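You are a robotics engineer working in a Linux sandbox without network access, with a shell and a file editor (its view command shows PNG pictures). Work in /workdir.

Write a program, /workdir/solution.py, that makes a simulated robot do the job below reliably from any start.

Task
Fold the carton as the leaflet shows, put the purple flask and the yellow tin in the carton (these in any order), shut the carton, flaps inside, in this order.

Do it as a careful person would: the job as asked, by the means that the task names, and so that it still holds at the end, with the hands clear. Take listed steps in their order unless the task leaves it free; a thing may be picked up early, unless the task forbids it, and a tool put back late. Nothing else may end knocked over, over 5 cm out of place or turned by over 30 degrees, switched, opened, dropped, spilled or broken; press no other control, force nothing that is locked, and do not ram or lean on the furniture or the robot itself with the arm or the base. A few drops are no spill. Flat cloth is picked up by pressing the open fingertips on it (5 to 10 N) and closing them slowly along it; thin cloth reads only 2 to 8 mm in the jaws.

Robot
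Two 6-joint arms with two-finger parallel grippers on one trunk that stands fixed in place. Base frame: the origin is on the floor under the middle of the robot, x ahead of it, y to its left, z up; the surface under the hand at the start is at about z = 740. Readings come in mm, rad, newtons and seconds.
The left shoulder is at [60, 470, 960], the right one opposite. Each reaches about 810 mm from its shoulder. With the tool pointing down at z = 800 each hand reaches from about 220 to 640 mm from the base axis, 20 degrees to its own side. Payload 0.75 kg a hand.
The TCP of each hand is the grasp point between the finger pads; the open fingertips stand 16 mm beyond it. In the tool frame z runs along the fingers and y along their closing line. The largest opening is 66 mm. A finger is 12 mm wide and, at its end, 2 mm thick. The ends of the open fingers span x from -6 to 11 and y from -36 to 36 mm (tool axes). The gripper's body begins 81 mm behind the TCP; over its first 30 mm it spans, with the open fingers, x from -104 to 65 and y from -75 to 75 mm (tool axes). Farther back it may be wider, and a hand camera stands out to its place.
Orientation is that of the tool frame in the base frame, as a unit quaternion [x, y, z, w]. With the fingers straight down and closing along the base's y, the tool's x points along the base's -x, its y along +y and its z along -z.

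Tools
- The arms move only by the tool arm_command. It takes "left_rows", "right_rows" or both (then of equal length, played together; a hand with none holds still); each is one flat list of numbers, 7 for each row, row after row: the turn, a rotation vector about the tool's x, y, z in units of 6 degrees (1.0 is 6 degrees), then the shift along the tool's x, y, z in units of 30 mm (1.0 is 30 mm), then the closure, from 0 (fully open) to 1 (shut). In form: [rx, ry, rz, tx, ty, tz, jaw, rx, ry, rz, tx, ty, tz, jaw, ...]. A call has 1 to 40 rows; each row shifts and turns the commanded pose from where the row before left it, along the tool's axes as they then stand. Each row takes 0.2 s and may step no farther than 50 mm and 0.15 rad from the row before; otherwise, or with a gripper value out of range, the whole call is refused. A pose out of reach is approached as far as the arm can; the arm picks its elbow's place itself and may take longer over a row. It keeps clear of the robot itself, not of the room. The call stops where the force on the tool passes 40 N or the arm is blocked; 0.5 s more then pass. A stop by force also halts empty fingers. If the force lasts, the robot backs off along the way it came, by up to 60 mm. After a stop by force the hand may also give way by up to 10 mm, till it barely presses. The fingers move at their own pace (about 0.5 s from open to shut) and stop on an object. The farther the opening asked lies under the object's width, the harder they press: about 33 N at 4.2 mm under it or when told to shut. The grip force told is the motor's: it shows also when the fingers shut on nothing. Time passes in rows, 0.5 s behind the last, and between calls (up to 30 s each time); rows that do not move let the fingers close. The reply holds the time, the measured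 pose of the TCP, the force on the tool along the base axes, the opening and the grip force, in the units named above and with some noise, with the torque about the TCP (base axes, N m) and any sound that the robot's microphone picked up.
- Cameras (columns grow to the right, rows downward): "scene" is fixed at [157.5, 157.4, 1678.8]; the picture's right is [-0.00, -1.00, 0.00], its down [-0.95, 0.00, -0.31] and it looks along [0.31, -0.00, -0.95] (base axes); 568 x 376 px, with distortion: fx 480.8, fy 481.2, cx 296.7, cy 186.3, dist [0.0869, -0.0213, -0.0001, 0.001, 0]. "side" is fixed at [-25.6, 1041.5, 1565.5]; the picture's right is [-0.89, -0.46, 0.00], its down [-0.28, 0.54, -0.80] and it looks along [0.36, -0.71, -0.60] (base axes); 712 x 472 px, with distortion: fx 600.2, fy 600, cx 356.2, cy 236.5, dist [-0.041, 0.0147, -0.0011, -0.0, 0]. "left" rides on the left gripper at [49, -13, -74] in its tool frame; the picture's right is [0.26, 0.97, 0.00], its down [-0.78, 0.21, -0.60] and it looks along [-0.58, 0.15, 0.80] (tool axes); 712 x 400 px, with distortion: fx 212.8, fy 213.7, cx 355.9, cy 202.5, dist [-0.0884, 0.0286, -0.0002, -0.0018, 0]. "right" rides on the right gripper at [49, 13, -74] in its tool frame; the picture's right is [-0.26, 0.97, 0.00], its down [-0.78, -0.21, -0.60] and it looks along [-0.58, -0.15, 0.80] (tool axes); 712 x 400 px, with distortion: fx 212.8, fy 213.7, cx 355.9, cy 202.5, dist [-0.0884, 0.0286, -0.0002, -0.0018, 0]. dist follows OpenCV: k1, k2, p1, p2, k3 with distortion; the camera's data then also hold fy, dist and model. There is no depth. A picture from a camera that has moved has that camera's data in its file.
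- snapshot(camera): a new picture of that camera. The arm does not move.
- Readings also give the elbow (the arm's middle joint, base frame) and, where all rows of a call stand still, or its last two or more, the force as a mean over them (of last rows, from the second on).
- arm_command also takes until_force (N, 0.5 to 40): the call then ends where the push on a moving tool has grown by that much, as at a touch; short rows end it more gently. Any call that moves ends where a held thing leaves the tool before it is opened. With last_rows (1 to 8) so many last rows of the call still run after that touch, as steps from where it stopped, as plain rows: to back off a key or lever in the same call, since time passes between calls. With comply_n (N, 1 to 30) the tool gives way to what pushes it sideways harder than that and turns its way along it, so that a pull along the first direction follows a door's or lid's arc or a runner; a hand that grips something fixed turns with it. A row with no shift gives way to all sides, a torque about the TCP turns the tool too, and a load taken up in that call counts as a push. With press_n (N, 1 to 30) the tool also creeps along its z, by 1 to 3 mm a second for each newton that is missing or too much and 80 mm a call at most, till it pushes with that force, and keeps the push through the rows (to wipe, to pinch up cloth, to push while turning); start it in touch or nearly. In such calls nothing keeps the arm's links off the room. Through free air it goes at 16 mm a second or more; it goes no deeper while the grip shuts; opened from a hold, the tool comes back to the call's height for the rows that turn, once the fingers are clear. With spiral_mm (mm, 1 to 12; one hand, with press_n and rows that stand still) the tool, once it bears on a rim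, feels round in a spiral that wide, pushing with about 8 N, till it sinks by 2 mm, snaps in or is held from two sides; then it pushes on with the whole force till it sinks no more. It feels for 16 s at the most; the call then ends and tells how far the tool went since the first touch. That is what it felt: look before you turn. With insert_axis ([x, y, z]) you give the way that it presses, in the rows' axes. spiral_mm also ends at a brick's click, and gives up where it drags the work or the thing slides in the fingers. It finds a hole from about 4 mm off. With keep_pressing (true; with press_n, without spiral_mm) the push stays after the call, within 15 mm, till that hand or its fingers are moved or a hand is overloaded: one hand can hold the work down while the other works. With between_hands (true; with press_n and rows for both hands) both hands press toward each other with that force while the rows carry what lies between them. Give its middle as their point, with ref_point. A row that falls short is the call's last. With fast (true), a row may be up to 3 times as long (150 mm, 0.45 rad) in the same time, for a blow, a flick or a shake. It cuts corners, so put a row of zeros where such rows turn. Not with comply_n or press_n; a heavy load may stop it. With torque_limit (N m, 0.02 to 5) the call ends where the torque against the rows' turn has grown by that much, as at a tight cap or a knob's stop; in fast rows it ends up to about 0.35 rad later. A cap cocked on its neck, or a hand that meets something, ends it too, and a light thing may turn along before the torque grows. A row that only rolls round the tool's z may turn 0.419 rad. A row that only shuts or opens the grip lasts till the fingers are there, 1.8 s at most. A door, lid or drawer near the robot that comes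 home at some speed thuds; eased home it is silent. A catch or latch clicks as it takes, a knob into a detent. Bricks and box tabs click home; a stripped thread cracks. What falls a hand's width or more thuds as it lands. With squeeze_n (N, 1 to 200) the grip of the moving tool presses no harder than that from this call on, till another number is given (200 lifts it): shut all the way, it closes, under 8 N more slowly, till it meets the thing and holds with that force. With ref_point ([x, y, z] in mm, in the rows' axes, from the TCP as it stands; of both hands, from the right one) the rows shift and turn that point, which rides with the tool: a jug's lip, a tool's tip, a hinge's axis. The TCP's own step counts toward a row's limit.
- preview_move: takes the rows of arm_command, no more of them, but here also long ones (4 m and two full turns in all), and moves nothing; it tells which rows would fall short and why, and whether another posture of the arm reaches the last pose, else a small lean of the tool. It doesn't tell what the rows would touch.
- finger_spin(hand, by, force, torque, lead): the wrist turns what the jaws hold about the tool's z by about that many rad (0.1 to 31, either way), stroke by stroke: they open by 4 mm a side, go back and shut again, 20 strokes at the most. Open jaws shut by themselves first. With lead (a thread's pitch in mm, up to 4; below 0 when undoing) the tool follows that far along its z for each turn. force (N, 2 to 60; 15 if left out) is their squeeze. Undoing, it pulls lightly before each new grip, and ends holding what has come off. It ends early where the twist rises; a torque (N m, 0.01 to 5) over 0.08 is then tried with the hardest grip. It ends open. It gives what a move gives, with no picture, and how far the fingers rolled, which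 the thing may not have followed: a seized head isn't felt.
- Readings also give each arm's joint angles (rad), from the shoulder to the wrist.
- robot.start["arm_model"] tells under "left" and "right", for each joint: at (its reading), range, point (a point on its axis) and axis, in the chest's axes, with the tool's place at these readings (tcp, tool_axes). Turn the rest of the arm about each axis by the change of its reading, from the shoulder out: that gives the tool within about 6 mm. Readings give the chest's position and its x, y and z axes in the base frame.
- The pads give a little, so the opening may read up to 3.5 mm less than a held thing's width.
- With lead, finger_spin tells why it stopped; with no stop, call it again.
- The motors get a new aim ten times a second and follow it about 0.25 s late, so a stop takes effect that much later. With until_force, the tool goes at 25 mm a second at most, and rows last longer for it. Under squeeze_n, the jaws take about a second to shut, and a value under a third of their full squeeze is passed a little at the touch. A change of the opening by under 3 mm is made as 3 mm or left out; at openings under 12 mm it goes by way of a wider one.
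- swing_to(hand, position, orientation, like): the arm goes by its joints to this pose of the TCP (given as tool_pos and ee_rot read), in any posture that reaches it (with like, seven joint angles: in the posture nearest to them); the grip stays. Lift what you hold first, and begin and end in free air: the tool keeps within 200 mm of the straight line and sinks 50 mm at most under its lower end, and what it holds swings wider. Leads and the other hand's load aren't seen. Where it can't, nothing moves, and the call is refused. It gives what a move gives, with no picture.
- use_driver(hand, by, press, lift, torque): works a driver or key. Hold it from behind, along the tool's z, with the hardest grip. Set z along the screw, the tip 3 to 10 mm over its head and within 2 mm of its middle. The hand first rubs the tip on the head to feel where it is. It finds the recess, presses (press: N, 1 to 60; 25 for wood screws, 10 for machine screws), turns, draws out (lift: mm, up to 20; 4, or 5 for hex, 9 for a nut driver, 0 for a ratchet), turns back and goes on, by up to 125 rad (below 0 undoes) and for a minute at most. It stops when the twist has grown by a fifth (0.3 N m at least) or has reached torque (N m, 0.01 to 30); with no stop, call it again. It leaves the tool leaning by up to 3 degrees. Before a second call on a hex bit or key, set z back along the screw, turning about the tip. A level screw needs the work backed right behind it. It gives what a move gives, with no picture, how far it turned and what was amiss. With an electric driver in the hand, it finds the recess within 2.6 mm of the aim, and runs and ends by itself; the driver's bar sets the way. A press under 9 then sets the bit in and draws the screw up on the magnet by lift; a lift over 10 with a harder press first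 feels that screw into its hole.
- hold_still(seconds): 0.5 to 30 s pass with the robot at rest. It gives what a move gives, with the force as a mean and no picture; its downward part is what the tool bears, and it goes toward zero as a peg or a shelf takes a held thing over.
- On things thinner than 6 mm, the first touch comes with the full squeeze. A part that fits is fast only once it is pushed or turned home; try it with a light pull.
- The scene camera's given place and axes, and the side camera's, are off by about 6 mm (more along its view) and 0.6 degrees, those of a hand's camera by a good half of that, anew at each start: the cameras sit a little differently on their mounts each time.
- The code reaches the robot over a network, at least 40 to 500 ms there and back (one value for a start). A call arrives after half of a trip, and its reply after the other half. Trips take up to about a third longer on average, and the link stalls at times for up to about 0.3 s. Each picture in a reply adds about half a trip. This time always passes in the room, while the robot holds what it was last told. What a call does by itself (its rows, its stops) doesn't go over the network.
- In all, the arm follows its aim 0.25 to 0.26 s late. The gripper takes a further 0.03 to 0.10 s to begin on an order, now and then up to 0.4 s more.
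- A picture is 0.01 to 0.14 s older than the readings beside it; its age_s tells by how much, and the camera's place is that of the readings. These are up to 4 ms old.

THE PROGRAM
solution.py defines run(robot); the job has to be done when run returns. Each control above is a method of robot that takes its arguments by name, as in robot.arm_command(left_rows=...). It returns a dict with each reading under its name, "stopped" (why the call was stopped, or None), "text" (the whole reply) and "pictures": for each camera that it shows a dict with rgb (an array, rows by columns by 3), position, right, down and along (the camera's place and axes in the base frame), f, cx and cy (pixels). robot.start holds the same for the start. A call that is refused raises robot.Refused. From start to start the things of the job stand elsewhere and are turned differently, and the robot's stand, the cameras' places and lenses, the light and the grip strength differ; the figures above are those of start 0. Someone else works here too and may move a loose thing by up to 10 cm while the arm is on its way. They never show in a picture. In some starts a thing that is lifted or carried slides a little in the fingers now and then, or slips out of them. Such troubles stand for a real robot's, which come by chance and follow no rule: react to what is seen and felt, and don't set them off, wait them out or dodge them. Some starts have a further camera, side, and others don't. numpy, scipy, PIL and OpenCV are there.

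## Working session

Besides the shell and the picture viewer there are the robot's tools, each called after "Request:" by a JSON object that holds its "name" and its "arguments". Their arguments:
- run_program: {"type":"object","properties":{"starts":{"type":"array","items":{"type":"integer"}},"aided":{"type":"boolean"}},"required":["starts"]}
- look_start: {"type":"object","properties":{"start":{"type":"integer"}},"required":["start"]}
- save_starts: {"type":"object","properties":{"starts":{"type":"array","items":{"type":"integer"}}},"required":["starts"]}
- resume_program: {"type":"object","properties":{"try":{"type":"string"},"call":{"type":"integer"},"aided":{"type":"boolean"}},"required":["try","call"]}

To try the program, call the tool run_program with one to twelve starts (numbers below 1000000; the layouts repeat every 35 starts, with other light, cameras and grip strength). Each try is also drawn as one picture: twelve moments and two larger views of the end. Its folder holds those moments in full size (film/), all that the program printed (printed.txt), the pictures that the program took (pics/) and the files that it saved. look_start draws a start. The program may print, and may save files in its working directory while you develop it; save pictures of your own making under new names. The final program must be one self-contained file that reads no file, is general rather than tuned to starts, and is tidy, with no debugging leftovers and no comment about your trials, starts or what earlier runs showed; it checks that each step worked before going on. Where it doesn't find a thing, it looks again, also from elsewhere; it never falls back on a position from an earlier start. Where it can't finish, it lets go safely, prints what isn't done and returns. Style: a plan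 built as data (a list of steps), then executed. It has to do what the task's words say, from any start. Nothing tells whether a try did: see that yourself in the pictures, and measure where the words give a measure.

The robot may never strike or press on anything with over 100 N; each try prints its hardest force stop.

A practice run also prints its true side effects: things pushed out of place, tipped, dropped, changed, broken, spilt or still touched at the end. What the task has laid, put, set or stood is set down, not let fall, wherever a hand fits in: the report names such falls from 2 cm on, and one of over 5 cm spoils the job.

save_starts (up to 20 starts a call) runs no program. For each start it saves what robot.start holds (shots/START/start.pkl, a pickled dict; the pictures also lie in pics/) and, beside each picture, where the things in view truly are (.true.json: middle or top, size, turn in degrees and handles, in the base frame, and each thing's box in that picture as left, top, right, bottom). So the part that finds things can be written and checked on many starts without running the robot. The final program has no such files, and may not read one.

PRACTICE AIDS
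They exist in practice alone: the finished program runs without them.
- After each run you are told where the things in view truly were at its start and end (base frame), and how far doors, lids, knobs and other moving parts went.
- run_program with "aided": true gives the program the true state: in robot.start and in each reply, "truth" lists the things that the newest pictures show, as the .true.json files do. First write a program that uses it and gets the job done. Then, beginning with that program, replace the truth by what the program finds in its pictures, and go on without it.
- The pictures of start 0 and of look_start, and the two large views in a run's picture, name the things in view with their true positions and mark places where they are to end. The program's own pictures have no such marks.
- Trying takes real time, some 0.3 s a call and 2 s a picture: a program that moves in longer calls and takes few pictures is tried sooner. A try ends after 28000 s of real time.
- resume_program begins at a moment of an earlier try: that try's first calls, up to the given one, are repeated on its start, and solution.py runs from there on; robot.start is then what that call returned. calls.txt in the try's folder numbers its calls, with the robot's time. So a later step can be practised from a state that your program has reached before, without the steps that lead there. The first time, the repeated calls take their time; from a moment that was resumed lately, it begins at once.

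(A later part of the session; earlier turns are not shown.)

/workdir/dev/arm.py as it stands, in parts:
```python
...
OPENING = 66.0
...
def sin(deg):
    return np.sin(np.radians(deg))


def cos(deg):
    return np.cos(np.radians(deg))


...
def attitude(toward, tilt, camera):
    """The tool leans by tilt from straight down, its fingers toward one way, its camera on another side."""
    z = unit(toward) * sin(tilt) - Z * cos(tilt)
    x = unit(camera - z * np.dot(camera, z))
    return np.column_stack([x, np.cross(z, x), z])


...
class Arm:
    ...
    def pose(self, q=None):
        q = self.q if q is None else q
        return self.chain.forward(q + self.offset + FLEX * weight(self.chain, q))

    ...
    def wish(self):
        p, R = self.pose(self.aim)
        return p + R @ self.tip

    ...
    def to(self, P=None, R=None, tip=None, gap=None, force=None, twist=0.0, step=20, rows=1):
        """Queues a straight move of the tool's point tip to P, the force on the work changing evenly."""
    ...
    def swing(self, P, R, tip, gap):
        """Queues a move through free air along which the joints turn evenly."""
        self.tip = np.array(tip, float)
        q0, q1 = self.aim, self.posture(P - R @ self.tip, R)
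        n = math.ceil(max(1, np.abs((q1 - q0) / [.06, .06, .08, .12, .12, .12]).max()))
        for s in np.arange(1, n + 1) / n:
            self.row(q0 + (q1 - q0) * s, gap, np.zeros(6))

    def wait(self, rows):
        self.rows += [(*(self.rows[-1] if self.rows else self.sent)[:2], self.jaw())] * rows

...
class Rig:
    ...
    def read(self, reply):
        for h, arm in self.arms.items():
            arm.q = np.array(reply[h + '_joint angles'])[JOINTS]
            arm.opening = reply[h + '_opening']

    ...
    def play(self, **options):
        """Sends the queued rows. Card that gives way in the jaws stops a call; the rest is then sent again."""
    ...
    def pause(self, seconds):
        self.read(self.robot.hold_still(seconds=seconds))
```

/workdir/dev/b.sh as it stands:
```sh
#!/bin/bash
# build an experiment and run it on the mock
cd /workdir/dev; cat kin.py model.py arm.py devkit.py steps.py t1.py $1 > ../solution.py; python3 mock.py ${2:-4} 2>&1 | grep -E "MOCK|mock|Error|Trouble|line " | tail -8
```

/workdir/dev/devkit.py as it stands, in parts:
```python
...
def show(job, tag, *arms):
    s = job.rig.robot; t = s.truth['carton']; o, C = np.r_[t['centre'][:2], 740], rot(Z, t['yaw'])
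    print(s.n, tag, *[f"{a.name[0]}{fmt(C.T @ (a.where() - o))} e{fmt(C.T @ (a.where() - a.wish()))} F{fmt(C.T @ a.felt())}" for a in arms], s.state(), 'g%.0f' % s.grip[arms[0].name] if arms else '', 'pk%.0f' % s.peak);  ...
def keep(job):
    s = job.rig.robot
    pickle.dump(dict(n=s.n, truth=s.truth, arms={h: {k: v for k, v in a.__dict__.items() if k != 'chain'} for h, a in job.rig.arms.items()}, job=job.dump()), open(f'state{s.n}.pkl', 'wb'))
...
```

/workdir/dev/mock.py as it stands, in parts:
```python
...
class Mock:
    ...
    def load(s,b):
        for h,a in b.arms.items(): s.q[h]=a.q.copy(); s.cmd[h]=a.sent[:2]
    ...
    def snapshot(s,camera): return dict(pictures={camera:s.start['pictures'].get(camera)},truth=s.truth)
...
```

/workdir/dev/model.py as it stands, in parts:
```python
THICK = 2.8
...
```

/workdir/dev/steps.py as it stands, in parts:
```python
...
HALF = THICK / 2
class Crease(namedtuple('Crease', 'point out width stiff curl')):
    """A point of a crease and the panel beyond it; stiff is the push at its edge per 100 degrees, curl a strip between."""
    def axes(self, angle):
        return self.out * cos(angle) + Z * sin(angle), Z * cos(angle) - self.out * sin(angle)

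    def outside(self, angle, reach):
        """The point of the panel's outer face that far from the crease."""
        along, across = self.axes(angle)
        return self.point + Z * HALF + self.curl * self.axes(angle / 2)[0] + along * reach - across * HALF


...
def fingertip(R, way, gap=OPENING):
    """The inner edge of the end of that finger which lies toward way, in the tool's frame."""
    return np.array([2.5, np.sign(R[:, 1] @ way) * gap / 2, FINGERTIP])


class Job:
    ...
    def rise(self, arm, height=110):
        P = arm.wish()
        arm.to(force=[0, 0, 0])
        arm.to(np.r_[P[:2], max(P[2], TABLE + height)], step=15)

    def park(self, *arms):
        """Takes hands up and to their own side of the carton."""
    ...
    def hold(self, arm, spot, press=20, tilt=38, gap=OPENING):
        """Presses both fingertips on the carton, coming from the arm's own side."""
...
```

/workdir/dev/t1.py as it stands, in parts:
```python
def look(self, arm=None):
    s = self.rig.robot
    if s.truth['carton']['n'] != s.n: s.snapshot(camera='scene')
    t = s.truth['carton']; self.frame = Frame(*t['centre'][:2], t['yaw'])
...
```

View /workdir/start0/pics/000_scene.png

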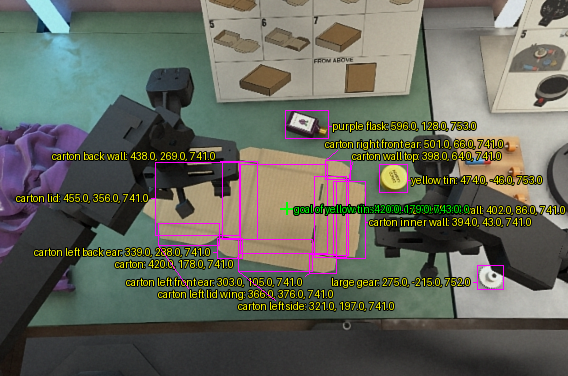

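```bash
cd /workdir; ls runs/041_start4 runs/041_start4/film; cat runs/041_start4/printed.txt; python3 - <<'E'
import json
t=json.load(open('/workdir/shots/4/pics/000_scene.true.json'))
t=t['things'] if isinstance(t,dict) else t
for x in t: print({k:v for k,v in x.items() if k!='box'})
E
```

```text
runs/041_start4:
calls.txt
film
film.png
log.pkl
pics
printed.txt
solution.py

runs/041_start4/film:
00_461s.png
01_461s.png
02_461s.png
03_461s.png
04_461s.png
05_461s.png
06_461s.png
07_486s.png
08_486s.png
09_486s.png
10_488s.png
11_488s.png
135 lid 20 l(-1.6 243.4 29.6) e(2.3 11.4 -6.2) F(1.9 -13.7 -3.0) C365,-54,741 y4 t0 back=3 lid=9 g1 pk25
     back=3 lid=9 flap=90 wing+=81 wing-=82
136 lid 80 l(-1.6 134.4 136.1) e(6.8 -5.6 18.7) F(2.3 -6.6 -16.3) C369,-59,741 y3 t0 lid=80 g0 pk28
     back=-0 lid=80 flap=90 wing+=81 wing-=82
137 shut l(-6.6 136.8 100.2) e(1.6 -0.1 0.5) F(0.0 -1.1 -0.0) C369,-59,741 y3 t0 back=4 lid=72 g24 pk27
     back=4 lid=72 flap=90 wing+=81 wing-=82
138 foot l(-6.2 122.0 4.5) e(1.6 -0.1 3.0) F(1.6 -4.4 -4.9) C369,-59,741 y3 t0  g25 pk27
     back=5 lid=70 flap=90 wing+=81 wing-=82
139 push l(-9.5 113.0 7.1) e(-1.9 -7.1 5.6) F(0.4 -0.3 1.2) C369,-59,741 y3 t0 back=7 g24 pk27
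     back=7 lid=73 flap=90 wing+=81 wing-=82
140 back 18 l(-9.8 111.5 14.3) e(-2.3 -5.4 2.4) F(1.1 -2.1 3.5) C369,-59,741 y3 t0 back=13 lid=68 g24 pk26
     back=13 lid=68 flap=90 wing+=81 wing-=82
141 back 36 l(-8.1 108.7 17.0) e(-0.9 1.4 -2.4) F(1.3 -8.1 1.3) C369,-59,741 y3 t0 back=17 lid=81 g24 pk27
     back=17 lid=81 flap=90 wing+=81 wing-=82
142 back 60 l(6.6 102.9 29.0) e(13.4 7.1 4.9) F(0.5 -20.5 -10.3) C369,-60,741 y3 t0 back=22 lid=89 g24 pk29
     back=22 lid=89 flap=90 wing+=81 wing-=82
   ! 143 stops so far: 1, the hardest at 40 N
   ! 143 stopped in row 5 (left hand): the force on the tool passed its limit at 40 N (the readings are from after the stop); the commanded pose is now the measured one
Traceback (most recent call last):
  File "solution.py", line 645, in run
    script(job, rig, s, job.left, job.right)
    ~~~~~~^^^^^^^^^^^^^^^^^^^^^^^^^^^^^^^^^^
  File "solution.py", line 669, in script
    if a in (18, 36, 60, 90): ang(f'back {a}')
                              ~~~^^^^^^^^^^^^^
  File "solution.py", line 655, in ang
    rig.play(); show(job, tag, L); print('    ', *[f"{k}={s.truth[k]['now']:.0f}" for k in ('back', 'lid', 'flap', 'wing+', 'wing-') if s.truth[k]['n'] == s.n])
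    ~~~~~~~~^^
  File "solution.py", line 296, in play
    raise Trouble(f"a move was cut short: {reply['stopped'] or 'out of reach'}")
<run_path>.Trouble: a move was cut short: stopped in row 5 (left hand): the force on the tool passed its limit at 40 N (the readings are from after the stop); the commanded pose is now the measured one
{'name': 'carton', 'centre': [344.0, -38.0, 741.0], 'size': [163.0, 148.0, 3.0], 'yaw': 6.0, 'tilt': 0, 'foot_top_z': [740.0, 743.0]}
{'name': 'purple flask', 'centre': [524.0, 21.0, 753.0], 'size': [42.0, 87.0, 26.0], 'yaw': 123.0, 'tilt': 0, 'foot_top_z': [740.0, 766.0]}
{'name': 'carton inside', 'top': [344.0, -36.0, 743.0], 'size': [136.0, 111.0], 'yaw': 6.0}
{'name': 'yellow tin', 'centre': [525.0, -186.0, 753.0], 'size': [53.0, 53.0, 26.0], 'yaw': -146.0, 'tilt': 0, 'foot_top_z': [740.0, 766.0]}
{'name': 'carton lid', 'centre': [324.0, 142.0, 741.0], 'moves': 'turns', 'axis': [0.99, 0.11, 0.0], 'pivot': [332.0, 74.0, 741.0], 'now': 0.0, 'shut_open': [90.0, 0.0]}
{'name': 'carton back wall', 'centre': [334.0, 55.0, 741.0], 'moves': 'turns', 'axis': [0.99, 0.11, 0.0], 'pivot': [336.0, 36.0, 741.0], 'now': -0.0, 'shut_open': [90.0, 0.0]}
{'name': 'carton right lid wing', 'centre': [414.0, 155.0, 741.0], 'handles': [[421.0, 164.0, 741.0]], 'moves': 'turns', 'axis': [0.11, -0.99, 0.0], 'pivot': [400.0, 151.0, 741.0], 'now': 0.0, 'shut_open': [90.0, 0.0]}
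{'name': 'carton left lid wing', 'centre': [233.0, 135.0, 741.0], 'handles': [[224.0, 142.0, 741.0]], 'moves': 'turns', 'axis': [-0.11, 0.99, 0.0], 'pivot': [247.0, 134.0, 741.0], 'now': 0.0, 'shut_open': [90.0, 0.0]}
{'name': 'carton right back ear', 'centre': [434.0, 65.0, 741.0], 'handles': [[428.0, 81.0, 741.0]], 'moves': 'turns', 'axis': [0.99, 0.11, 0.0], 'pivot': [437.0, 44.0, 741.0], 'now': 0.0, 'shut_open': [90.0, 0.0]}
{'name': 'carton lid flap', 'centre': [314.0, 225.0, 741.0], 'handles': [[314.0, 233.0, 741.0]], 'moves': 'turns', 'axis': [0.99, 0.11, 0.0], 'pivot': [316.0, 211.0, 741.0], 'now': 0.0, 'shut_open': [90.0, 0.0]}
{'name': 'carton inner wall', 'centre': [360.0, -175.0, 741.0], 'handles': [[361.0, -185.0, 741.0]], 'moves': 'turns', 'axis': [-0.99, -0.11, 0.0], 'pivot': [358.0, -156.0, 741.0], 'now': 0.0, 'shut_open': [90.0, 0.0]}
{'name': 'carton left back ear', 'centre': [234.0, 43.0, 741.0], 'handles': [[240.0, 59.0, 741.0]], 'moves': 'turns', 'axis': [0.99, 0.11, 0.0], 'pivot': [236.0, 21.0, 741.0], 'now': 0.0, 'shut_open': [90.0, 0.0]}
{'name': 'carton wall top', 'centre': [357.0, -153.0, 741.0], 'moves': 'turns', 'axis': [-0.99, -0.11, 0.0], 'pivot': [357.0, -149.0, 741.0], 'now': 0.0, 'shut_open': [90.0, 0.0]}
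{'name': 'carton front wall', 'centre': [355.0, -130.0, 741.0], 'moves': 'turns', 'axis': [-0.99, -0.11, 0.0], 'pivot': [353.0, -111.0, 741.0], 'now': -0.0, 'shut_open': [90.0, 0.0]}
{'name': 'carton left front ear', 'centre': [255.0, -143.0, 741.0], 'handles': [[265.0, -159.0, 741.0]], 'moves': 'turns', 'axis': [-0.99, -0.11, 0.0], 'pivot': [252.0, -120.0, 741.0], 'now': 0.0, 'shut_open': [90.0, 0.0]}
{'name': 'battery cell', 'centre': [350.0, -372.0, 752.0], 'size': [50.0, 14.0, 15.0], 'yaw': -90.0, 'tilt': 3, 'foot_top_z': [745.0, 760.0]}
```

View /workdir/runs/041_start4/film.png

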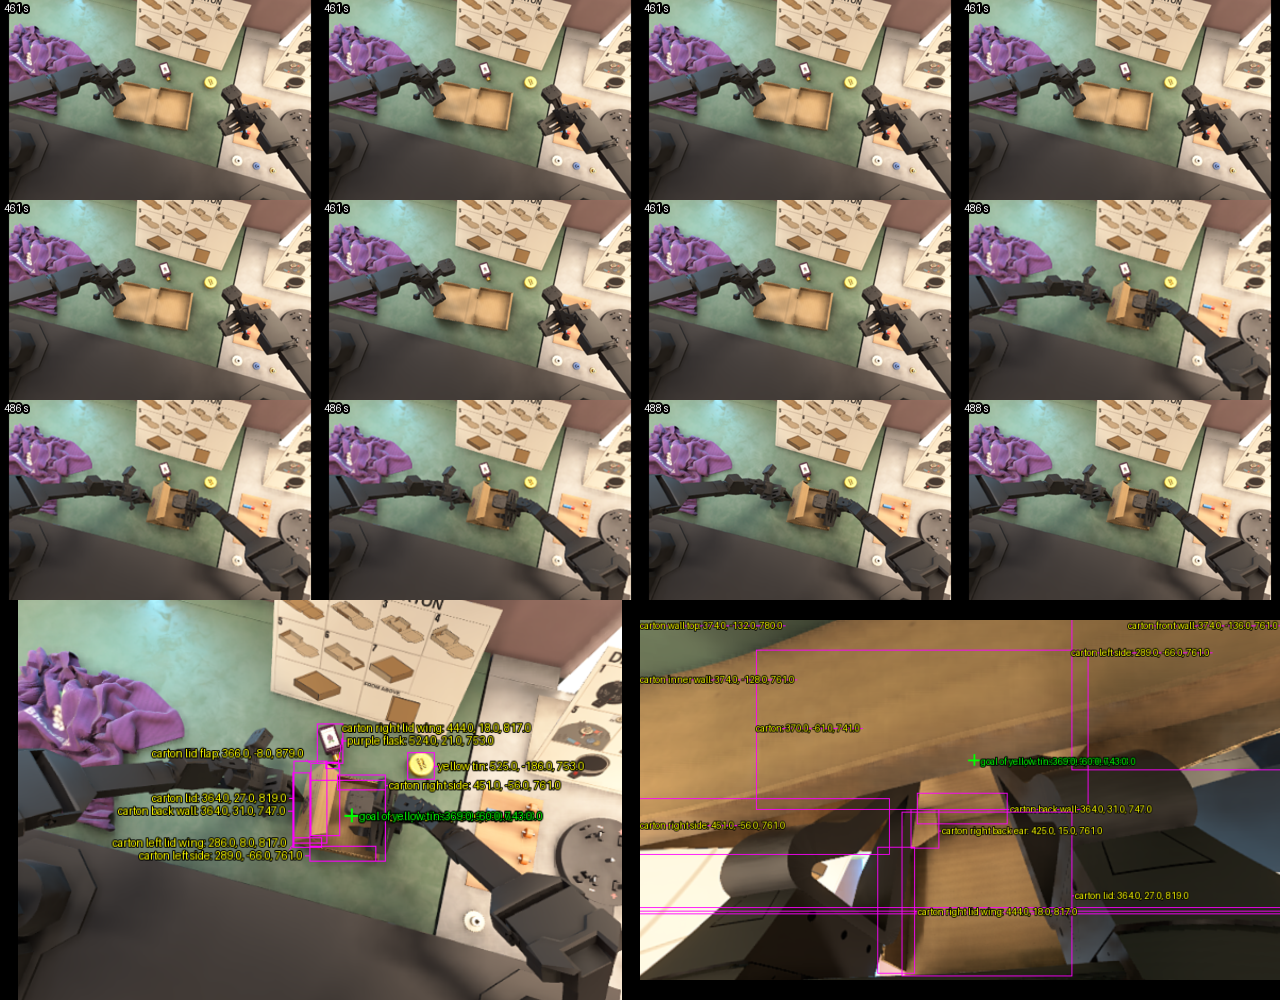

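```bash
cd /workdir; cat > dev/s1.py <<'E'
RESUME = (39, 132)
def script(job, rig, s, L, R):
    f = job.frame
    def hand(tilt, gap=0, way=1):
        Rm = f.R @ attitude(-Y, tilt, -X)
        return Rm, fingertip(Rm, way * f.R[:, 1], gap), gap
    def ang(tag):
        rig.play(); show(job, tag, L); print('    ', *[f"{k}={s.truth[k]['now']:.0f}" for k in ('back', 'lid', 'flap', 'wing+', 'wing-') if s.truth[k]['n'] == s.n])
    job.hold(R, (0, -15), gap=50); rig.play(); job.look(); f = job.frame
    L.swing(f(0, 290, 50), *hand(42)); L.to(f(0, 262, 10)); L.to(f(0, 258, 1.5), step=4); L.to(force=-3 * Z); L.to(f(0, 252, 1.5), force=f.R @ [0, -3, -1], step=4)
    ang('touch')
    lid = Crease(np.array([0, 112, 0]), Y, 138, 1, 0)
    for a in range(4, 57, 4):
        L.to(f(lid.outside(a, 139)), force=f.R @ lid.axes(a)[0] * -3, step=12)
        if a in (20, 56): ang(f'lid {a}')
    rig.pause(2)
    L.to(f(lid.outside(50, 160)), force=[0, 0, 0]); L.to(f(0, 270, 60)); L.to(f(0, 265, 14)); ang('off')
    for a, r in ((4, 120), (15, 112), (30, 105), (45, 100), (60, 100), (72, 100), (78, 95)):
        L.to(f(lid.outside(a, r)), *hand(46), step=15)
    ang('raised')
    L.to(f(0, 124, 12), *hand(44), step=15); L.to(f(0, 122, 1.5), step=4); L.to(force=-5 * Z); ang('foot')
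    L.to(f(0, 113, 1.5), force=f.R @ [0, -3, -4], step=3); ang('in')
    back = Crease(np.array([0, 74, 0]), Y, 38, 4.5, 0)
    L.to(f(0, 112, 1.5), force=f.R @ [0, -7, -2], step=3); ang('push')
    for a in range(8, 93, 6):
        along, across = back.axes(a)
        depth = np.interp(a, [8, 45, 70], [3, 12, 12])
        P = back.outside(a, 38) - depth * (Z * sin(66) + Y * cos(66) if a < 66 else along) + Y * 1.5
        L.to(f(P), force=f.R @ (across * 4.5 * a / 100 - along * np.interp(a, [10, 40, 70], [6, 4, 0])), step=4)
        if a in (14, 26, 44, 68, 92): ang(f'back {a}')
    rig.pause(8); ang('held'); keep(job)
    for a in range(84, 39, -8): L.to(f(back.outside(a, 27)), force=[0, 0, 0], step=15)
    L.to(f(0, 160, 20)); L.to(f(0, 230, 40))
    ang('released'); job.park(R); rig.play(); s.snapshot(camera='scene'); ang('end'); keep(job)
E
dev/b.sh s1.py
```

```text
mock time 53.800000000000004
```

Request:
{"name": "resume_program", "arguments": {"try": "039_start4", "call": 132, "aided": true}}

```text
start 4: the program ran to its end; ended at 514 s after 20 calls; force stops 0; side effects: none; picture: runs/042_start4/film.png
truly, at the start (base frame, mm): carton middle [344.0, -38.0, 741.0], turned 6.0 degrees; purple flask middle [524.0, 21.0, 753.0], turned 123.0 degrees; carton inside top [344.0, -36.0, 743.0], turned 6.0 degrees; yellow tin middle [525.0, -186.0, 753.0], turned -146.0 degrees; carton lid middle [324.0, 142.0, 741.0], turned to 0.0 degrees (shut 90.0, open 0.0); carton back wall middle [334.0, 55.0, 741.0], turned to -0.0 degrees (shut 90.0, open 0.0); carton right lid wing middle [414.0, 155.0, 741.0], turned to 0.0 degrees (shut 90.0, open 0.0); carton left lid wing middle [233.0, 135.0, 741.0], turned to 0.0 degrees (shut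 90.0, open 0.0); carton right back ear middle [434.0, 65.0, 741.0], turned to 0.0 degrees (shut 90.0, open 0.0); carton lid flap middle [314.0, 225.0, 741.0], turned to 0.0 degrees (shut 90.0, open 0.0); carton inner wall middle [360.0, -175.0, 741.0], turned to 0.0 degrees (shut 90.0, open 0.0); carton left back ear middle [234.0, 43.0, 741.0], turned to 0.0 degrees (shut 90.0, open 0.0); carton wall top middle [357.0, -153.0, 741.0], turned to 0.0 degrees (shut 90.0, open 0.0); carton front wall middle [355.0, -130.0, 741.0], turned to -0.0 degrees (shut 90.0, open 0.0); carton left front ear middle [255.0, -143.0, 741.0], turned to 0.0 degrees (shut 90.0, open 0.0); battery cell middle [350.0, -372.0, 752.0], turned -90.0 degrees
truly, at the end (base frame, mm): carton middle [364.0, -56.0, 741.0], turned 5.0 degrees; purple flask middle [524.0, 21.0, 753.0], turned 123.0 degrees; carton inside top [364.0, -54.0, 743.0], turned 5.0 degrees; yellow tin middle [525.0, -186.0, 753.0], turned -146.0 degrees; carton lid flap middle [344.0, 198.0, 756.0], turned to 73.4 degrees (shut 90.0, open 0.0); carton lid middle [350.0, 125.0, 742.0], turned to -0.1 degrees (shut 90.0, open 0.0); carton left lid wing middle [271.0, 121.0, 756.0], turned to 82.3 degrees (shut 90.0, open 0.0); carton right lid wing middle [428.0, 134.0, 755.0], turned to 80.8 degrees (shut 90.0, open 0.0); carton back wall middle [357.0, 37.0, 742.0], turned to 0.0 degrees (shut 90.0, open 0.0); carton right back ear middle [418.0, 22.0, 761.0], turned to 84.2 degrees (shut 90.0, open 0.0); carton left back ear middle [299.0, 12.0, 760.0], turned to 84.6 degrees (shut 90.0, open 0.0); carton wall top middle [370.0, -126.0, 780.0], turned to 84.8 degrees (shut 90.0, open 0.0); battery cell middle [350.0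, -372.0, 752.0], turned -90.0 degrees; carton front wall middle [370.0, -130.0, 761.0], turned to 89.2 degrees (shut 90.0, open 0.0); carton inner wall middle [369.0, -123.0, 761.0], turned to 94.1 degrees (shut 90.0, open 0.0); battery cell middle [460.0, -372.0, 752.0], turned -90.0 degrees
truly, parts that move: carton lid turns from 90 (shut) to 0 (open) degrees: 0 at the start, -0.1 to 0.1 on the way, -0.1 at the end; carton back wall turns from 90 (shut) to 0 (open) degrees: -0 at the start, -0.1 to 0.1 on the way, 0 at the end; carton right lid wing turns from 90 (shut) to 0 (open) degrees: 0 at the start, 0 to 80.9 on the way, 80.8 at the end; carton left lid wing turns from 90 (shut) to 0 (open) degrees: 0 at the start, 0 to 82.3 on the way, 82.3 at the end; carton right back ear turns from 90 (shut) to 0 (open) degrees: 0 at the start, 0 to 84.2 on the way, 84.2 at the end; carton lid flap turns from 90 (shut) to 0 (open) degrees: 0 at the start, 0 to 89.9 on the way, 73.4 at the end; carton inner wall turns from 90 (shut) to 0 (open) degrees: 0 at the start, 0 to 94.2 on the way, 94.1 at the end; carton left back ear turns from 90 (shut) to 0 (open) degrees: 0 at the start, 0 to 84.6 on the way, 84.6 at the end
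135 touch l(-3.1 250.6 2.2) e(0.3 -2.3 0.7) F(-1.6 1.8 3.8) C364,-54,741 y4 t0  g24 pk22
     back=0 lid=0 flap=90 wing+=81 wing-=82
136 lid 20 l(-3.2 242.2 48.2) e(0.0 -1.7 0.5) F(0.2 -1.2 -0.6) C364,-54,741 y4 t0  g24 pk21
     back=0 lid=-0 flap=90 wing+=81 wing-=82
137 lid 56 l(-3.4 192.2 114.3) e(-1.1 0.4 -1.5) F(0.0 -1.0 -1.0) C364,-54,741 y4 t0  g25 pk22
     back=0 lid=-0 flap=90 wing+=81 wing-=82
139 off l(-5.0 264.9 15.4) e(-1.5 -1.0 1.4) F(0.4 1.2 0.1) C364,-54,741 y4 t0  g24 pk21
     back=0 lid=-0 flap=90 wing+=81 wing-=82
140 raised l(2.1 134.4 95.8) e(0.9 -0.6 1.7) F(1.1 -2.6 -2.8) C364,-55,741 y5 t0  g24 pk22
     back=0 lid=-0 flap=90 wing+=81 wing-=82
141 foot l(1.3 122.8 3.0) e(0.1 -1.1 1.5) F(-0.4 1.2 -4.7) C364,-55,741 y5 t0 flap=74 g25 pk21
     back=0 lid=-0 flap=74 wing+=81 wing-=82
142 in l(2.6 113.6 3.6) e(1.5 -1.3 2.1) F(-0.5 -2.4 -3.4) C364,-55,741 y5 t0  g24 pk22
     back=0 lid=-0 flap=73 wing+=81 wing-=82
143 push l(-0.8 106.2 6.2) e(-2.0 -7.7 4.7) F(-0.6 0.8 2.0) C364,-55,741 y5 t0  g24 pk22
     back=0 lid=-0 flap=73 wing+=81 wing-=82
144 back 14 l(-0.8 105.5 6.4) e(-2.0 -7.3 1.2) F(-3.9 9.1 8.6) C364,-55,741 y5 t0  g24 pk22
     back=0 lid=-0 flap=73 wing+=81 wing-=82
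145 back 26 l(0.8 103.6 11.6) e(-0.4 -5.6 1.5) F(-2.9 5.4 4.2) C364,-55,741 y5 t0  g24 pk22
     back=0 lid=-0 flap=73 wing+=81 wing-=82
146 back 44 l(0.4 96.6 17.7) e(-0.7 -4.3 1.6) F(-0.6 1.1 0.5) C364,-55,741 y5 t0  g24 pk21
     back=0 lid=-0 flap=73 wing+=81 wing-=82
147 back 68 l(0.9 83.2 29.6) e(-0.3 -5.3 4.6) F(-0.5 1.6 0.4) C364,-55,741 y5 t0  g24 pk22
     back=0 lid=-0 flap=73 wing+=81 wing-=82
148 back 92 l(-0.2 73.3 32.4) e(-1.4 -5.6 4.9) F(0.0 0.1 -0.3) C364,-56,741 y5 t0  g24 pk22
     back=0 lid=-0 flap=73 wing+=81 wing-=82
149 held l(-0.4 71.9 31.8) e(-1.6 -7.0 4.3) F(-1.1 3.9 2.2) C364,-56,741 y5 t0  g24 pk21
     back=0 lid=-0 flap=73 wing+=81 wing-=82
150 released l(0.7 231.1 39.5) e(-0.5 -1.8 -0.5) F(-1.4 4.5 2.0) C364,-56,741 y5 t0  g24 pk23
     back=0 lid=-0 flap=73 wing+=81 wing-=82
152 end l(0.3 231.9 40.4) e(-1.0 -1.0 0.4) F(-0.0 1.4 -1.5) C364,-56,741 y5 t0  g24 pk12
     back=0 lid=-0 flap=73 wing+=81 wing-=82
```

```bash
cd /workdir; cat > dev/s1.py <<'E'
RESUME = (39, 132)
def script(job, rig, s, L, R):
    f = job.frame
    def hand(tilt, gap=0, way=1):
        Rm = f.R @ attitude(-Y, tilt, -X)
        return Rm, fingertip(Rm, way * f.R[:, 1], gap), gap
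    def ang(tag):
        rig.play(); show(job, tag, L); print('    ', *[f"{k}={s.truth[k]['now']:.0f}" for k in ('back', 'lid', 'flap', 'wing+', 'wing-') if s.truth[k]['n'] == s.n], 'op', L.opening)
    job.hold(R, (0, -15), gap=50); rig.play(); job.look(); f = job.frame
    back = Crease(np.array([0, 74, 0]), Y, 38, 4.5, 0)
    def lidpoint(b, a, r, d):
        along, across = back.axes(a)
        return back.point + Z * HALF + 38 * back.axes(b)[0] + r * along + d * across
    tcp = np.array([2.5, 0, 0])
    L.swing(f(0, 250, 80), hand(0)[0], tcp, 36); L.to(f(0, 250, 24), step=10); L.to(gap=0); L.wait(4); ang('pinch')
    for a in range(4, 49, 4):
        L.to(f(lidpoint(.65 * a, a, 138, 22.6)), hand(-.75 * a)[0], force=f.R @ back.axes(a)[0] * np.interp(a, [0, 20], [2, 7]), step=10)
        if a in (24, 48): ang(f'pull {a}')
    rig.pause(4); ang('held')
    for a in range(44, 19, -4):
        L.to(f(lidpoint(.8 * a, a, 138, 22.6)), hand(-.75 * a)[0], force=[0, 0, 0], step=10)
    L.wait(2); rig.play(); L.to(gap=36); L.wait(3); rig.play(); L.to(L.wish() - 50 * L.pose()[1][:, 2]); ang('let go'); keep(job)
    L.swing(f(0, 290, 90), *hand(44)); L.to(f(0, 270, 14))
    for a, r in ((22, 120), (35, 108), (50, 100), (65, 100), (80, 100)):
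        L.to(f(lidpoint(18, a, r, -3)), *hand(46), step=15)
    ang('raised')
    L.to(f(0, 122, 20), *hand(44), step=15); L.to(f(0, 118, 4), step=5); ang('foot')
    L.to(f(0, 107, 3), step=3); ang('in')
    for a in range(20, 93, 6):
        along, across = back.axes(a)
        depth = np.interp(a, [20, 45, 70], [9, 12, 12])
        P = back.outside(a, 38) - depth * (Z * sin(66) + Y * cos(66) if a < 66 else along) + Y * 1.5
        L.to(f(P), force=f.R @ (across * 4.5 * a / 100 - along * np.interp(a, [10, 40, 70], [3, 3, 0])), step=4)
        if a in (26, 44, 68, 92): ang(f'back {a}')
    rig.pause(8); ang('held'); keep(job)
    for a in range(84, 39, -8): L.to(f(back.outside(a, 27)), force=[0, 0, 0], step=15)
    L.to(f(0, 160, 20)); L.to(f(0, 230, 40))
    ang('released'); job.park(R); rig.play(); s.snapshot(camera='scene'); ang('end'); keep(job)
E
dev/b.sh s1.py
```

```text
mock time 63.2
```

Request:
{"name": "resume_program", "arguments": {"try": "039_start4", "call": 132, "aided": true}}

```text
start 4: the program crashed; ended at 499 s after 11 calls; force stops 1, the hardest at 40 N; side effects: kit box is still touched; kit box flap is still touched; picture: runs/043_start4/film.png
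truly, at the start (base frame, mm): carton middle [344.0, -38.0, 741.0], turned 6.0 degrees; purple flask middle [524.0, 21.0, 753.0], turned 123.0 degrees; carton inside top [344.0, -36.0, 743.0], turned 6.0 degrees; yellow tin middle [525.0, -186.0, 753.0], turned -146.0 degrees; carton lid middle [324.0, 142.0, 741.0], turned to 0.0 degrees (shut 90.0, open 0.0); carton back wall middle [334.0, 55.0, 741.0], turned to -0.0 degrees (shut 90.0, open 0.0); carton right lid wing middle [414.0, 155.0, 741.0], turned to 0.0 degrees (shut 90.0, open 0.0); carton left lid wing middle [233.0, 135.0, 741.0], turned to 0.0 degrees (shut 90.0, open 0.0); carton right back ear middle [434.0, 65.0, 741.0], turned to 0.0 degrees (shut 90.0, open 0.0); carton lid flap middle [314.0, 225.0, 741.0], turned to 0.0 degrees (shut 90.0, open 0.0); carton inner wall middle [360.0, -175.0, 741.0], turned to 0.0 degrees (shut 90.0, open 0.0); carton left back ear middle [234.0, 43.0, 741.0], turned to 0.0 degrees (shut 90.0, open 0.0); carton wall top middle [357.0, -153.0, 741.0], turned to 0.0 degrees (shut 90.0, open 0.0); carton front wall middle [355.0, -130.0, 741.0], turned to -0.0 degrees (shut 90.0, open 0.0); carton left front ear middle [255.0, -143.0, 741.0], turned to 0.0 degrees (shut 90.0, open 0.0); battery cell middle [350.0, -372.0, 752.0], turned -90.0 degrees
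truly, at the end (base frame, mm): carton middle [369.0, -62.0, 741.0], turned 4.0 degrees; purple flask middle [524.0, 21.0, 753.0], turned 123.0 degrees; carton inside top [369.0, -60.0, 743.0], turned 4.0 degrees; yellow tin middle [525.0, -186.0, 753.0], turned -146.0 degrees; carton lid middle [361.0, 74.0, 806.0], turned to 69.4 degrees (shut 90.0, open 0.0); carton inner wall middle [373.0, -129.0, 761.0], turned to 94.1 degrees (shut 90.0, open 0.0); carton wall top middle [373.0, -133.0, 780.0], turned to 84.8 degrees (shut 90.0, open 0.0); carton front wall middle [374.0, -136.0, 761.0], turned to 89.2 degrees (shut 90.0, open 0.0); carton back wall middle [363.0, 31.0, 741.0], turned to 0.0 degrees (shut 90.0, open 0.0); carton right side middle [451.0, -57.0, 761.0], turned to 88.5 degrees (shut 90.0, open 0.0); carton left side middle [288.0, -67.0, 761.0], turned to 90.9 degrees (shut 90.0, open 0.0); carton left lid wing middle [283.0, 57.0, 814.0], turned to 82.3 degrees (shut 90.0, open 0.0); carton right lid wing middle [440.0, 67.0, 813.0], turned to 80.8 degrees (shut 90.0, open 0.0); carton lid flap middle [360.0, 85.0, 875.0], turned to 92.0 degrees (shut 90.0, open 0.0); carton right back ear middle [425.0, 15.0, 761.0], turned to 84.2 degrees (shut 90.0, open 0.0); carton left back ear middle [305.0, 7.0, 760.0], turned to 84.8 degrees (shut 90.0, open 0.0)
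truly, parts that move: carton lid turns from 90 (shut) to 0 (open) degrees: 0 at the start, -0.1 to 69.4 on the way, 69.4 at the end; carton back wall turns from 90 (shut) to 0 (open) degrees: -0 at the start, -0.1 to 44.4 on the way, 0 at the end; carton right lid wing turns from 90 (shut) to 0 (open) degrees: 0 at the start, 0 to 80.9 on the way, 80.8 at the end; carton left lid wing turns from 90 (shut) to 0 (open) degrees: 0 at the start, 0 to 82.3 on the way, 82.3 at the end; carton right back ear turns from 90 (shut) to 0 (open) degrees: 0 at the start, 0 to 84.3 on the way, 84.2 at the end; carton lid flap turns from 90 (shut) to 0 (open) degrees: 0 at the start, 0 to 92 on the way, 92 at the end; carton inner wall turns from 90 (shut) to 0 (open) degrees: 0 at the start, 0 to 94.2 on the way, 94.1 at the end; carton left back ear turns from 90 (shut) to 0 (open) degrees: 0 at the start, 0 to 86.7 on the way, 84.8 at the end
135 pinch l(1.4 247.0 25.1) e(0.4 -3.0 1.1) F(-1.2 3.2 2.2) C364,-53,741 y5 t0  g33 pk21
     back=0 lid=0 flap=88 wing+=81 wing-=82 op 1.9
136 pull 24 l(0.3 226.4 88.2) e(-0.7 -0.9 -0.2) F(0.2 7.1 3.0) C364,-53,741 y5 t0 back=15 lid=9 flap=83 g33 pk22
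     back=15 lid=9 flap=83 wing+=81 wing-=82 op 1.9
137 pull 48 l(0.4 182.1 142.8) e(-0.6 0.2 4.0) F(1.6 3.2 0.4) C364,-53,741 y5 t0 bear-=86 back=36 flap=79 g33 pk22
     back=36 lid=10 flap=79 wing+=81 wing-=82 op 1.7
138 held l(0.8 182.9 142.3) e(-0.3 -0.1 3.6) F(1.6 3.2 -0.4) C364,-54,741 y5 t0  g33 pk21
     back=36 lid=10 flap=79 wing+=81 wing-=82 op 1.7
141 let go l(1.0 218.5 129.1) e(-0.1 -2.3 0.4) F(-0.2 1.5 -1.0) C364,-54,741 y5 t0 bear-=85 back=14 flap=85 g0 pk22
     back=14 lid=-0 flap=85 wing+=81 wing-=82 op 35.7
142 raised l(-5.5 139.8 111.8) e(0.2 0.1 0.7) F(-0.3 0.2 -0.5) C369,-62,741 y4 t0 bear-=87 back=44 lid=22 g25 pk28
     back=44 lid=22 flap=85 wing+=81 wing-=82 op 0.0
   ! 143 stops so far: 1, the hardest at 40 N
   ! 143 stopped in row 9 (left hand): the force on the tool passed its limit at 40 N (the readings are from after the stop); the commanded pose is now the measured one
Traceback (most recent call last):
  File "solution.py", line 645, in run
    script(job, rig, s, job.left, job.right)
    ~~~~~~^^^^^^^^^^^^^^^^^^^^^^^^^^^^^^^^^^
  File "solution.py", line 674, in script
    L.to(f(0, 122, 20), *hand(44), step=15); L.to(f(0, 118, 4), step=5); ang('foot')
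                                                                         ~~~^^^^^^^^
  File "solution.py", line 655, in ang
    rig.play(); show(job, tag, L); print('    ', *[f"{k}={s.truth[k]['now']:.0f}" for k in ('back', 'lid', 'flap', 'wing+', 'wing-') if s.truth[k]['n'] == s.n], 'op', L.opening)
    ~~~~~~~~^^
  File "solution.py", line 296, in play
    raise Trouble(f"a move was cut short: {reply['stopped'] or 'out of reach'}")
<run_path>.Trouble: a move was cut short: stopped in row 9 (left hand): the force on the tool passed its limit at 40 N (the readings are from after the stop); the commanded pose is now the measured one
```

```bash
cd /workdir; cat > dev/s1.py <<'E'
RESUME = (43, 141)
def script(job, rig, s, L, R):
    f = job.frame
    def hand(tilt, gap=OPENING, way=1):
        Rm = f.R @ attitude(-Y, tilt, -X)
        return Rm, fingertip(Rm, way * f.R[:, 1], gap), gap
    def ang(tag):
        rig.play(); show(job, tag, L, R); print('    ', *[f"{k}={s.truth[k]['now']:.0f}" for k in ('back', 'lid', 'flap', 'wing+', 'wing-', 'bear+', 'bear-') if s.truth[k]['n'] == s.n])
    back = Crease(np.array([0, 74, 0]), Y, 38, 4.5, 0)
    def lidpoint(b, a, r, d):
        along, across = back.axes(a)
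        return back.point + Z * HALF + 38 * back.axes(b)[0] + r * along + d * across
    job.rise(R, 90); Rr = f.R @ attitude(Y, 35, -X)
    R.swing(f(0, -85, 75), Rr, [2.5, 0, 16], 0); R.to(f(0, -70, 52)); R.to(f(0, -70, 42), step=3); R.to(force=-8 * Z)
    L.swing(f(0, 290, 110), *hand(46)); L.to(f(0, 285, 14)); ang('ready')
    for a in range(8, 131, 6):
        b = min(.85 * a, 90)
        depth = np.interp(a, [20, 70], [10, 16])
        L.to(f(lidpoint(b, a, 138 - depth * cos(max(44 - a, 0)), -HALF - depth * sin(max(44 - a, 0)))), step=14)
        if a in (20, 44, 68, 92, 110, 128): ang(f'a {a}')
    rig.pause(4); ang('held'); keep(job)
    R.to(force=[0, 0, 0]); R.to(f(0, -90, 62)); R.to(f(0, -150, 70)); ang('holder off')
    for a in (134, 140, 146):
        L.to(f(lidpoint(88, a, 120, -HALF)), step=10)
    ang('a 146'); L.to(gap=0, rows=3); 
    for a in (152, 158, 164, 168, 172, 176, 180):
        L.to(f(lidpoint(84, a, 118, -HALF - 1.5)), force=-Z * np.interp(a, [152, 180], [1, 6]), step=5)
        if a in (158, 164, 168, 172, 180): ang(f'a {a}')
    rig.pause(5); ang('held'); keep(job)
    job.rise(L, 100); ang('off'); rig.pause(10); ang('later'); keep(job)
E
dev/b.sh s1.py
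```

```text
mock time 53.40000000000001
```

Request:
{"name": "resume_program", "arguments": {"try": "043_start4", "call": 141, "aided": true}}

```text
start 4: the program ran to its end; ended at 544 s after 19 calls; force stops 0; side effects: none; picture: runs/044_start4/film.png
truly, at the start (base frame, mm): carton middle [344.0, -38.0, 741.0], turned 6.0 degrees; purple flask middle [524.0, 21.0, 753.0], turned 123.0 degrees; carton inside top [344.0, -36.0, 743.0], turned 6.0 degrees; yellow tin middle [525.0, -186.0, 753.0], turned -146.0 degrees; carton lid middle [324.0, 142.0, 741.0], turned to 0.0 degrees (shut 90.0, open 0.0); carton back wall middle [334.0, 55.0, 741.0], turned to -0.0 degrees (shut 90.0, open 0.0); carton right lid wing middle [414.0, 155.0, 741.0], turned to 0.0 degrees (shut 90.0, open 0.0); carton left lid wing middle [233.0, 135.0, 741.0], turned to 0.0 degrees (shut 90.0, open 0.0); carton right back ear middle [434.0, 65.0, 741.0], turned to 0.0 degrees (shut 90.0, open 0.0); carton lid flap middle [314.0, 225.0, 741.0], turned to 0.0 degrees (shut 90.0, open 0.0); carton inner wall middle [360.0, -175.0, 741.0], turned to 0.0 degrees (shut 90.0, open 0.0); carton left back ear middle [234.0, 43.0, 741.0], turned to 0.0 degrees (shut 90.0, open 0.0); carton wall top middle [357.0, -153.0, 741.0], turned to 0.0 degrees (shut 90.0, open 0.0); carton front wall middle [355.0, -130.0, 741.0], turned to -0.0 degrees (shut 90.0, open 0.0); carton left front ear middle [255.0, -143.0, 741.0], turned to 0.0 degrees (shut 90.0, open 0.0); battery cell middle [350.0, -372.0, 752.0], turned -90.0 degrees
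truly, at the end (base frame, mm): carton middle [368.0, -96.0, 741.0], turned 5.0 degrees; purple flask middle [524.0, 21.0, 753.0], turned 123.0 degrees; carton inside top [368.0, -94.0, 743.0], turned 5.0 degrees; yellow tin middle [525.0, -186.0, 753.0], turned -146.0 degrees; carton wall top middle [375.0, -166.0, 780.0], turned to 84.8 degrees (shut 90.0, open 0.0); carton front wall middle [375.0, -170.0, 761.0], turned to 89.2 degrees (shut 90.0, open 0.0); carton inner wall middle [375.0, -163.0, 761.0], turned to 94.1 degrees (shut 90.0, open 0.0); carton right side middle [450.0, -88.0, 761.0], turned to 88.5 degrees (shut 90.0, open 0.0); carton left side middle [288.0, -103.0, 761.0], turned to 91.2 degrees (shut 90.0, open 0.0); carton right back ear middle [422.0, -17.0, 761.0], turned to 84.1 degrees (shut 90.0, open 0.0); carton left back ear middle [302.0, -29.0, 760.0], turned to 84.6 degrees (shut 90.0, open 0.0); carton back wall middle [360.0, -3.0, 746.0], turned to 14.0 degrees (shut 90.0, open 0.0); battery cell middle [350.0, -372.0, 752.0], turned -90.0 degrees; carton lid middle [352.0, 82.0, 767.0], turned to -0.2 degrees (shut 90.0, open 0.0); battery cell middle [460.0, -372.0, 752.0], turned -90.0 degrees; carton right lid wing middle [431.0, 88.0, 781.0], turned to 80.9 degrees (shut 90.0, open 0.0)
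truly, parts that move: carton lid turns from 90 (shut) to 0 (open) degrees: 0 at the start, -0.5 to 10.5 on the way, -0.2 at the end; carton back wall turns from 90 (shut) to 0 (open) degrees: -0 at the start, -0.1 to 36.3 on the way, 14 at the end; carton right lid wing turns from 90 (shut) to 0 (open) degrees: 0 at the start, 0 to 80.9 on the way, 80.9 at the end; carton left lid wing turns from 90 (shut) to 0 (open) degrees: 0 at the start, 0 to 82.3 on the way, 82.3 at the end; carton right back ear turns from 90 (shut) to 0 (open) degrees: 0 at the start, 0 to 84.2 on the way, 84.1 at the end; carton lid flap turns from 90 (shut) to 0 (open) degrees: 0 at the start, 0 to 89.9 on the way, 89.9 at the end; carton inner wall turns from 90 (shut) to 0 (open) degrees: 0 at the start, 0 to 94.2 on the way, 94.1 at the end; carton left back ear turns from 90 (shut) to 0 (open) degrees: 0 at the start, 0 to 86.4 on the way, 84.6 at the end
1.9 2.0) F(0.2 0.8 -1.4) r(-6.8 -32.8 30.5) e(-6.5 -5.0 -11.5) F(0.7 0.3 1.2) C368,-96,741 y5 t0  g0 pk15
     back=14 lid=-0 flap=90 wing+=81 wing-=82 bear+=84 bear-=85
149 a 128 l(-0.3 40.9 138.1) e(0.1 -1.3 1.7) F(0.6 -0.8 -1.7) r(-6.8 -32.8 30.5) e(-6.5 -5.0 -11.5) F(0.7 0.3 1.2) C368,-96,741 y5 t0  g0 pk15
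     back=14 lid=-0 wing+=81 wing-=82 bear+=84 bear-=85
150 held l(0.9 39.9 138.2) e(1.2 -2.3 1.8) F(-0.4 1.2 -0.9) r(-7.1 -33.0 29.6) e(-6.8 -5.2 -12.4) F(0.6 0.0 2.0) C368,-96,741 y5 t0  g0 pk13
     back=14 lid=-0 wing+=81 wing-=82 bear+=84 bear-=85
151 holder off l(-0.0 39.0 137.8) e(0.3 -3.2 1.4) F(-0.4 2.5 -0.3) r(-0.3 -109.4 70.2) e(-0.0 -1.6 0.2) F(1.6 2.8 -3.2) C368,-96,741 y5 t0  g0 pk14
     back=14 lid=-0 bear+=84 bear-=85
152 a 146 l(0.3 17.8 110.5) e(0.7 -1.0 2.9) F(0.9 -2.7 -2.6) r(-1.2 -109.5 70.6) e(-0.9 -1.7 0.6) F(2.7 3.5 -4.5) C368,-96,741 y5 t0  g0 pk17
     back=14 lid=-0 bear+=84 bear-=85
153 a 158 l(-1.5 12.0 83.4) e(-1.2 0.1 -2.7) F(-0.2 1.6 -0.3) r(-0.9 -109.4 71.4) e(-0.6 -1.6 1.4) F(2.8 3.8 -5.2) C368,-96,741 y5 t0  g26 pk14
     back=14 lid=-0 wing+=81 wing-=82 bear+=84 bear-=85
154 a 164 l(-1.4 9.1 70.6) e(-1.1 1.5 -3.9) F(-0.5 1.5 -0.6) r(-0.8 -110.2 71.2) e(-0.5 -2.4 1.2) F(3.0 4.6 -5.6) C368,-96,741 y5 t0  g26 pk15
     back=14 lid=-0 wing+=81 wing-=82 bear+=84 bear-=85
155 a 168 l(-1.9 6.7 61.4) e(-1.6 1.4 -5.2) F(-1.1 3.8 0.0) r(-0.8 -110.2 71.2) e(-0.5 -2.4 1.2) F(3.0 4.6 -5.6) C368,-96,741 y5 t0  g26 pk15
     back=14 lid=-0 wing+=81 wing-=82 bear+=84 bear-=85
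156 a 172 l(-1.8 5.7 50.5) e(-1.5 2.0 -8.0) F(-2.1 5.9 2.0) r(-1.1 -110.2 71.9) e(-0.8 -2.4 1.9) F(4.0 5.4 -6.9) C368,-96,741 y5 t0  g26 pk15
     back=14 lid=-0 wing+=81 wing-=82 bear+=84 bear-=85
157 a 180 l(-3.5 4.9 31.2) e(-3.2 2.7 -10.9) F(-1.5 5.7 1.3) r(-1.1 -110.2 71.9) e(-0.8 -2.4 1.9) F(4.0 5.4 -6.9) C368,-96,741 y5 t0  g25 pk10
     back=14 lid=-0 wing+=81 wing-=82 bear+=84 bear-=85
158 held l(-3.7 3.6 31.3) e(-3.4 1.5 -10.8) F(-2.4 8.9 3.0) r(-0.9 -110.1 72.3) e(-0.6 -2.3 2.3) F(4.0 5.6 -7.3) C368,-96,741 y5 t0  g26 pk9
     back=14 lid=-0 wing+=81 wing-=82 bear+=84 bear-=85
159 off l(-2.3 -0.1 100.8) e(-2.0 -2.3 0.8) F(0.1 2.3 0.5) r(-0.9 -110.1 72.3) e(-0.6 -2.3 2.3) F(4.0 5.6 -7.3) C368,-96,741 y5 t0  g26 pk8
     back=14 lid=-0 wing+=81 bear+=84 bear-=85
160 later l(-1.4 -1.9 107.2) e(-1.1 -4.1 7.2) F(1.2 -0.6 -3.3) r(-0.1 -110.5 73.9) e(0.2 -2.7 3.9) F(4.7 7.0 -9.6) C368,-96,741 y5 t0  g26 pk8
     back=14 lid=-0 wing+=81 bear+=84 bear-=85
```

```bash
cd /workdir; head -14 runs/044_start4/printed.txt
```

```text
143 ready l(1.5 290.2 13.6) e(1.1 0.2 -0.4) F(-1.1 0.5 -0.1) r(-0.7 -66.6 39.0) e(-1.2 -1.6 -3.0) F(0.1 0.4 -5.1) C364,-59,741 y5 t0  g0 pk10
     back=14 lid=-0 flap=85 wing+=81 wing-=82 bear+=84 bear-=85
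144 a 20 l(1.7 275.1 50.8) e(2.0 -0.4 -0.7) F(-1.7 1.7 0.6) r(-5.4 -32.0 32.1) e(-5.1 -4.2 -9.9) F(0.4 0.1 0.2) C368,-96,741 y5 t0 flap=90 g0 pk9
     back=14 lid=-0 flap=90 wing+=81 wing-=82 bear+=84 bear-=85
145 a 44 l(0.2 237.1 110.5) e(0.5 -0.2 0.1) F(-0.7 1.2 -0.2) r(-6.1 -32.4 31.6) e(-5.8 -4.6 -10.4) F(0.7 0.5 0.3) C368,-96,741 y5 t0  g0 pk8
     back=14 lid=-0 flap=90 wing+=81 wing-=82 bear+=84 bear-=85
146 a 68 l(0.3 182.8 147.1) e(0.6 -0.7 0.7) F(-0.0 0.1 -0.6) r(-6.1 -32.4 31.6) e(-5.8 -4.6 -10.4) F(0.7 0.5 0.3) C368,-96,741 y5 t0  g0 pk12
     back=14 lid=-0 flap=90 wing+=81 wing-=82 bear+=84 bear-=85
147 a 92 l(0.9 119.9 162.6) e(1.2 -1.2 2.0) F(-0.0 -0.6 -1.3) r(-6.4 -32.6 30.8) e(-6.1 -4.8 -11.2) F(0.6 0.2 1.1) C368,-96,741 y5 t0  g0 pk14
     back=14 lid=-0 flap=90 wing+=81 wing-=82 bear+=84 bear-=85
148 a 110 l(-0.2 73.9 156.6) e(0.2 -1.9 2.0) F(0.2 0.8 -1.4) r(-6.8 -32.8 30.5) e(-6.5 -5.0 -11.5) F(0.7 0.3 1.2) C368,-96,741 y5 t0  g0 pk15
     back=14 lid=-0 flap=90 wing+=81 wing-=82 bear+=84 bear-=85
149 a 128 l(-0.3 40.9 138.1) e(0.1 -1.3 1.7) F(0.6 -0.8 -1.7) r(-6.8 -32.8 30.5) e(-6.5 -5.0 -11.5) F(0.7 0.3 1.2) C368,-96,741 y5 t0  g0 pk15
     back=14 lid=-0 wing+=81 wing-=82 bear+=84 bear-=85
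```

```bash
cd /workdir; python3 - <<'E'
s=open('dev/s1.py').read()
a=s.index("    job.rise(R, 90)"); b=s.index("    for a in (134")
s=s[:a]+'''    job.rise(R, 30); R.to(f(0, -28, 15), gap=20); R.to(f(0, -28, THICK), step=4); R.to(force=-12 * Z)
    L.swing(f(0, 264, 110), *hand(46)); L.to(f(0, 260, 24)); ang('ready')
    def push(a):
        b = min(.85 * a, 90)
        depth = np.interp(a, [20, 70], [10, 16])
        L.to(f(lidpoint(b, a, 138 - depth * cos(max(44 - a, 0)), -HALF - depth * sin(max(44 - a, 0)))), step=14)
    for a in range(14, 93, 6):
        push(a)
        if a in (20, 44, 68, 92): ang(f'a {a}')
    rig.pause(4); ang('held'); keep(job)
    R.to(force=[0, 0, 0]); R.to(f(0, -70, 62)); R.to(f(0, -100, 62)); R.to(f(0, -90, 30), gap=60); R.to(f(0, -79, 30), step=4); ang('backstop')
    for a in (98, 104):
        push(a)
    ang('a 104'); keep(job)
    R.to(f(0, -150, 40)); ang('holder off')
    for a in (110, 116, 122, 128):
        push(a)
    ang('a 128')
'''+s[b:]
open('dev/s1.py','w').write(s)
E
dev/b.sh s1.py
```

```text
mock time 52.80000000000001
```

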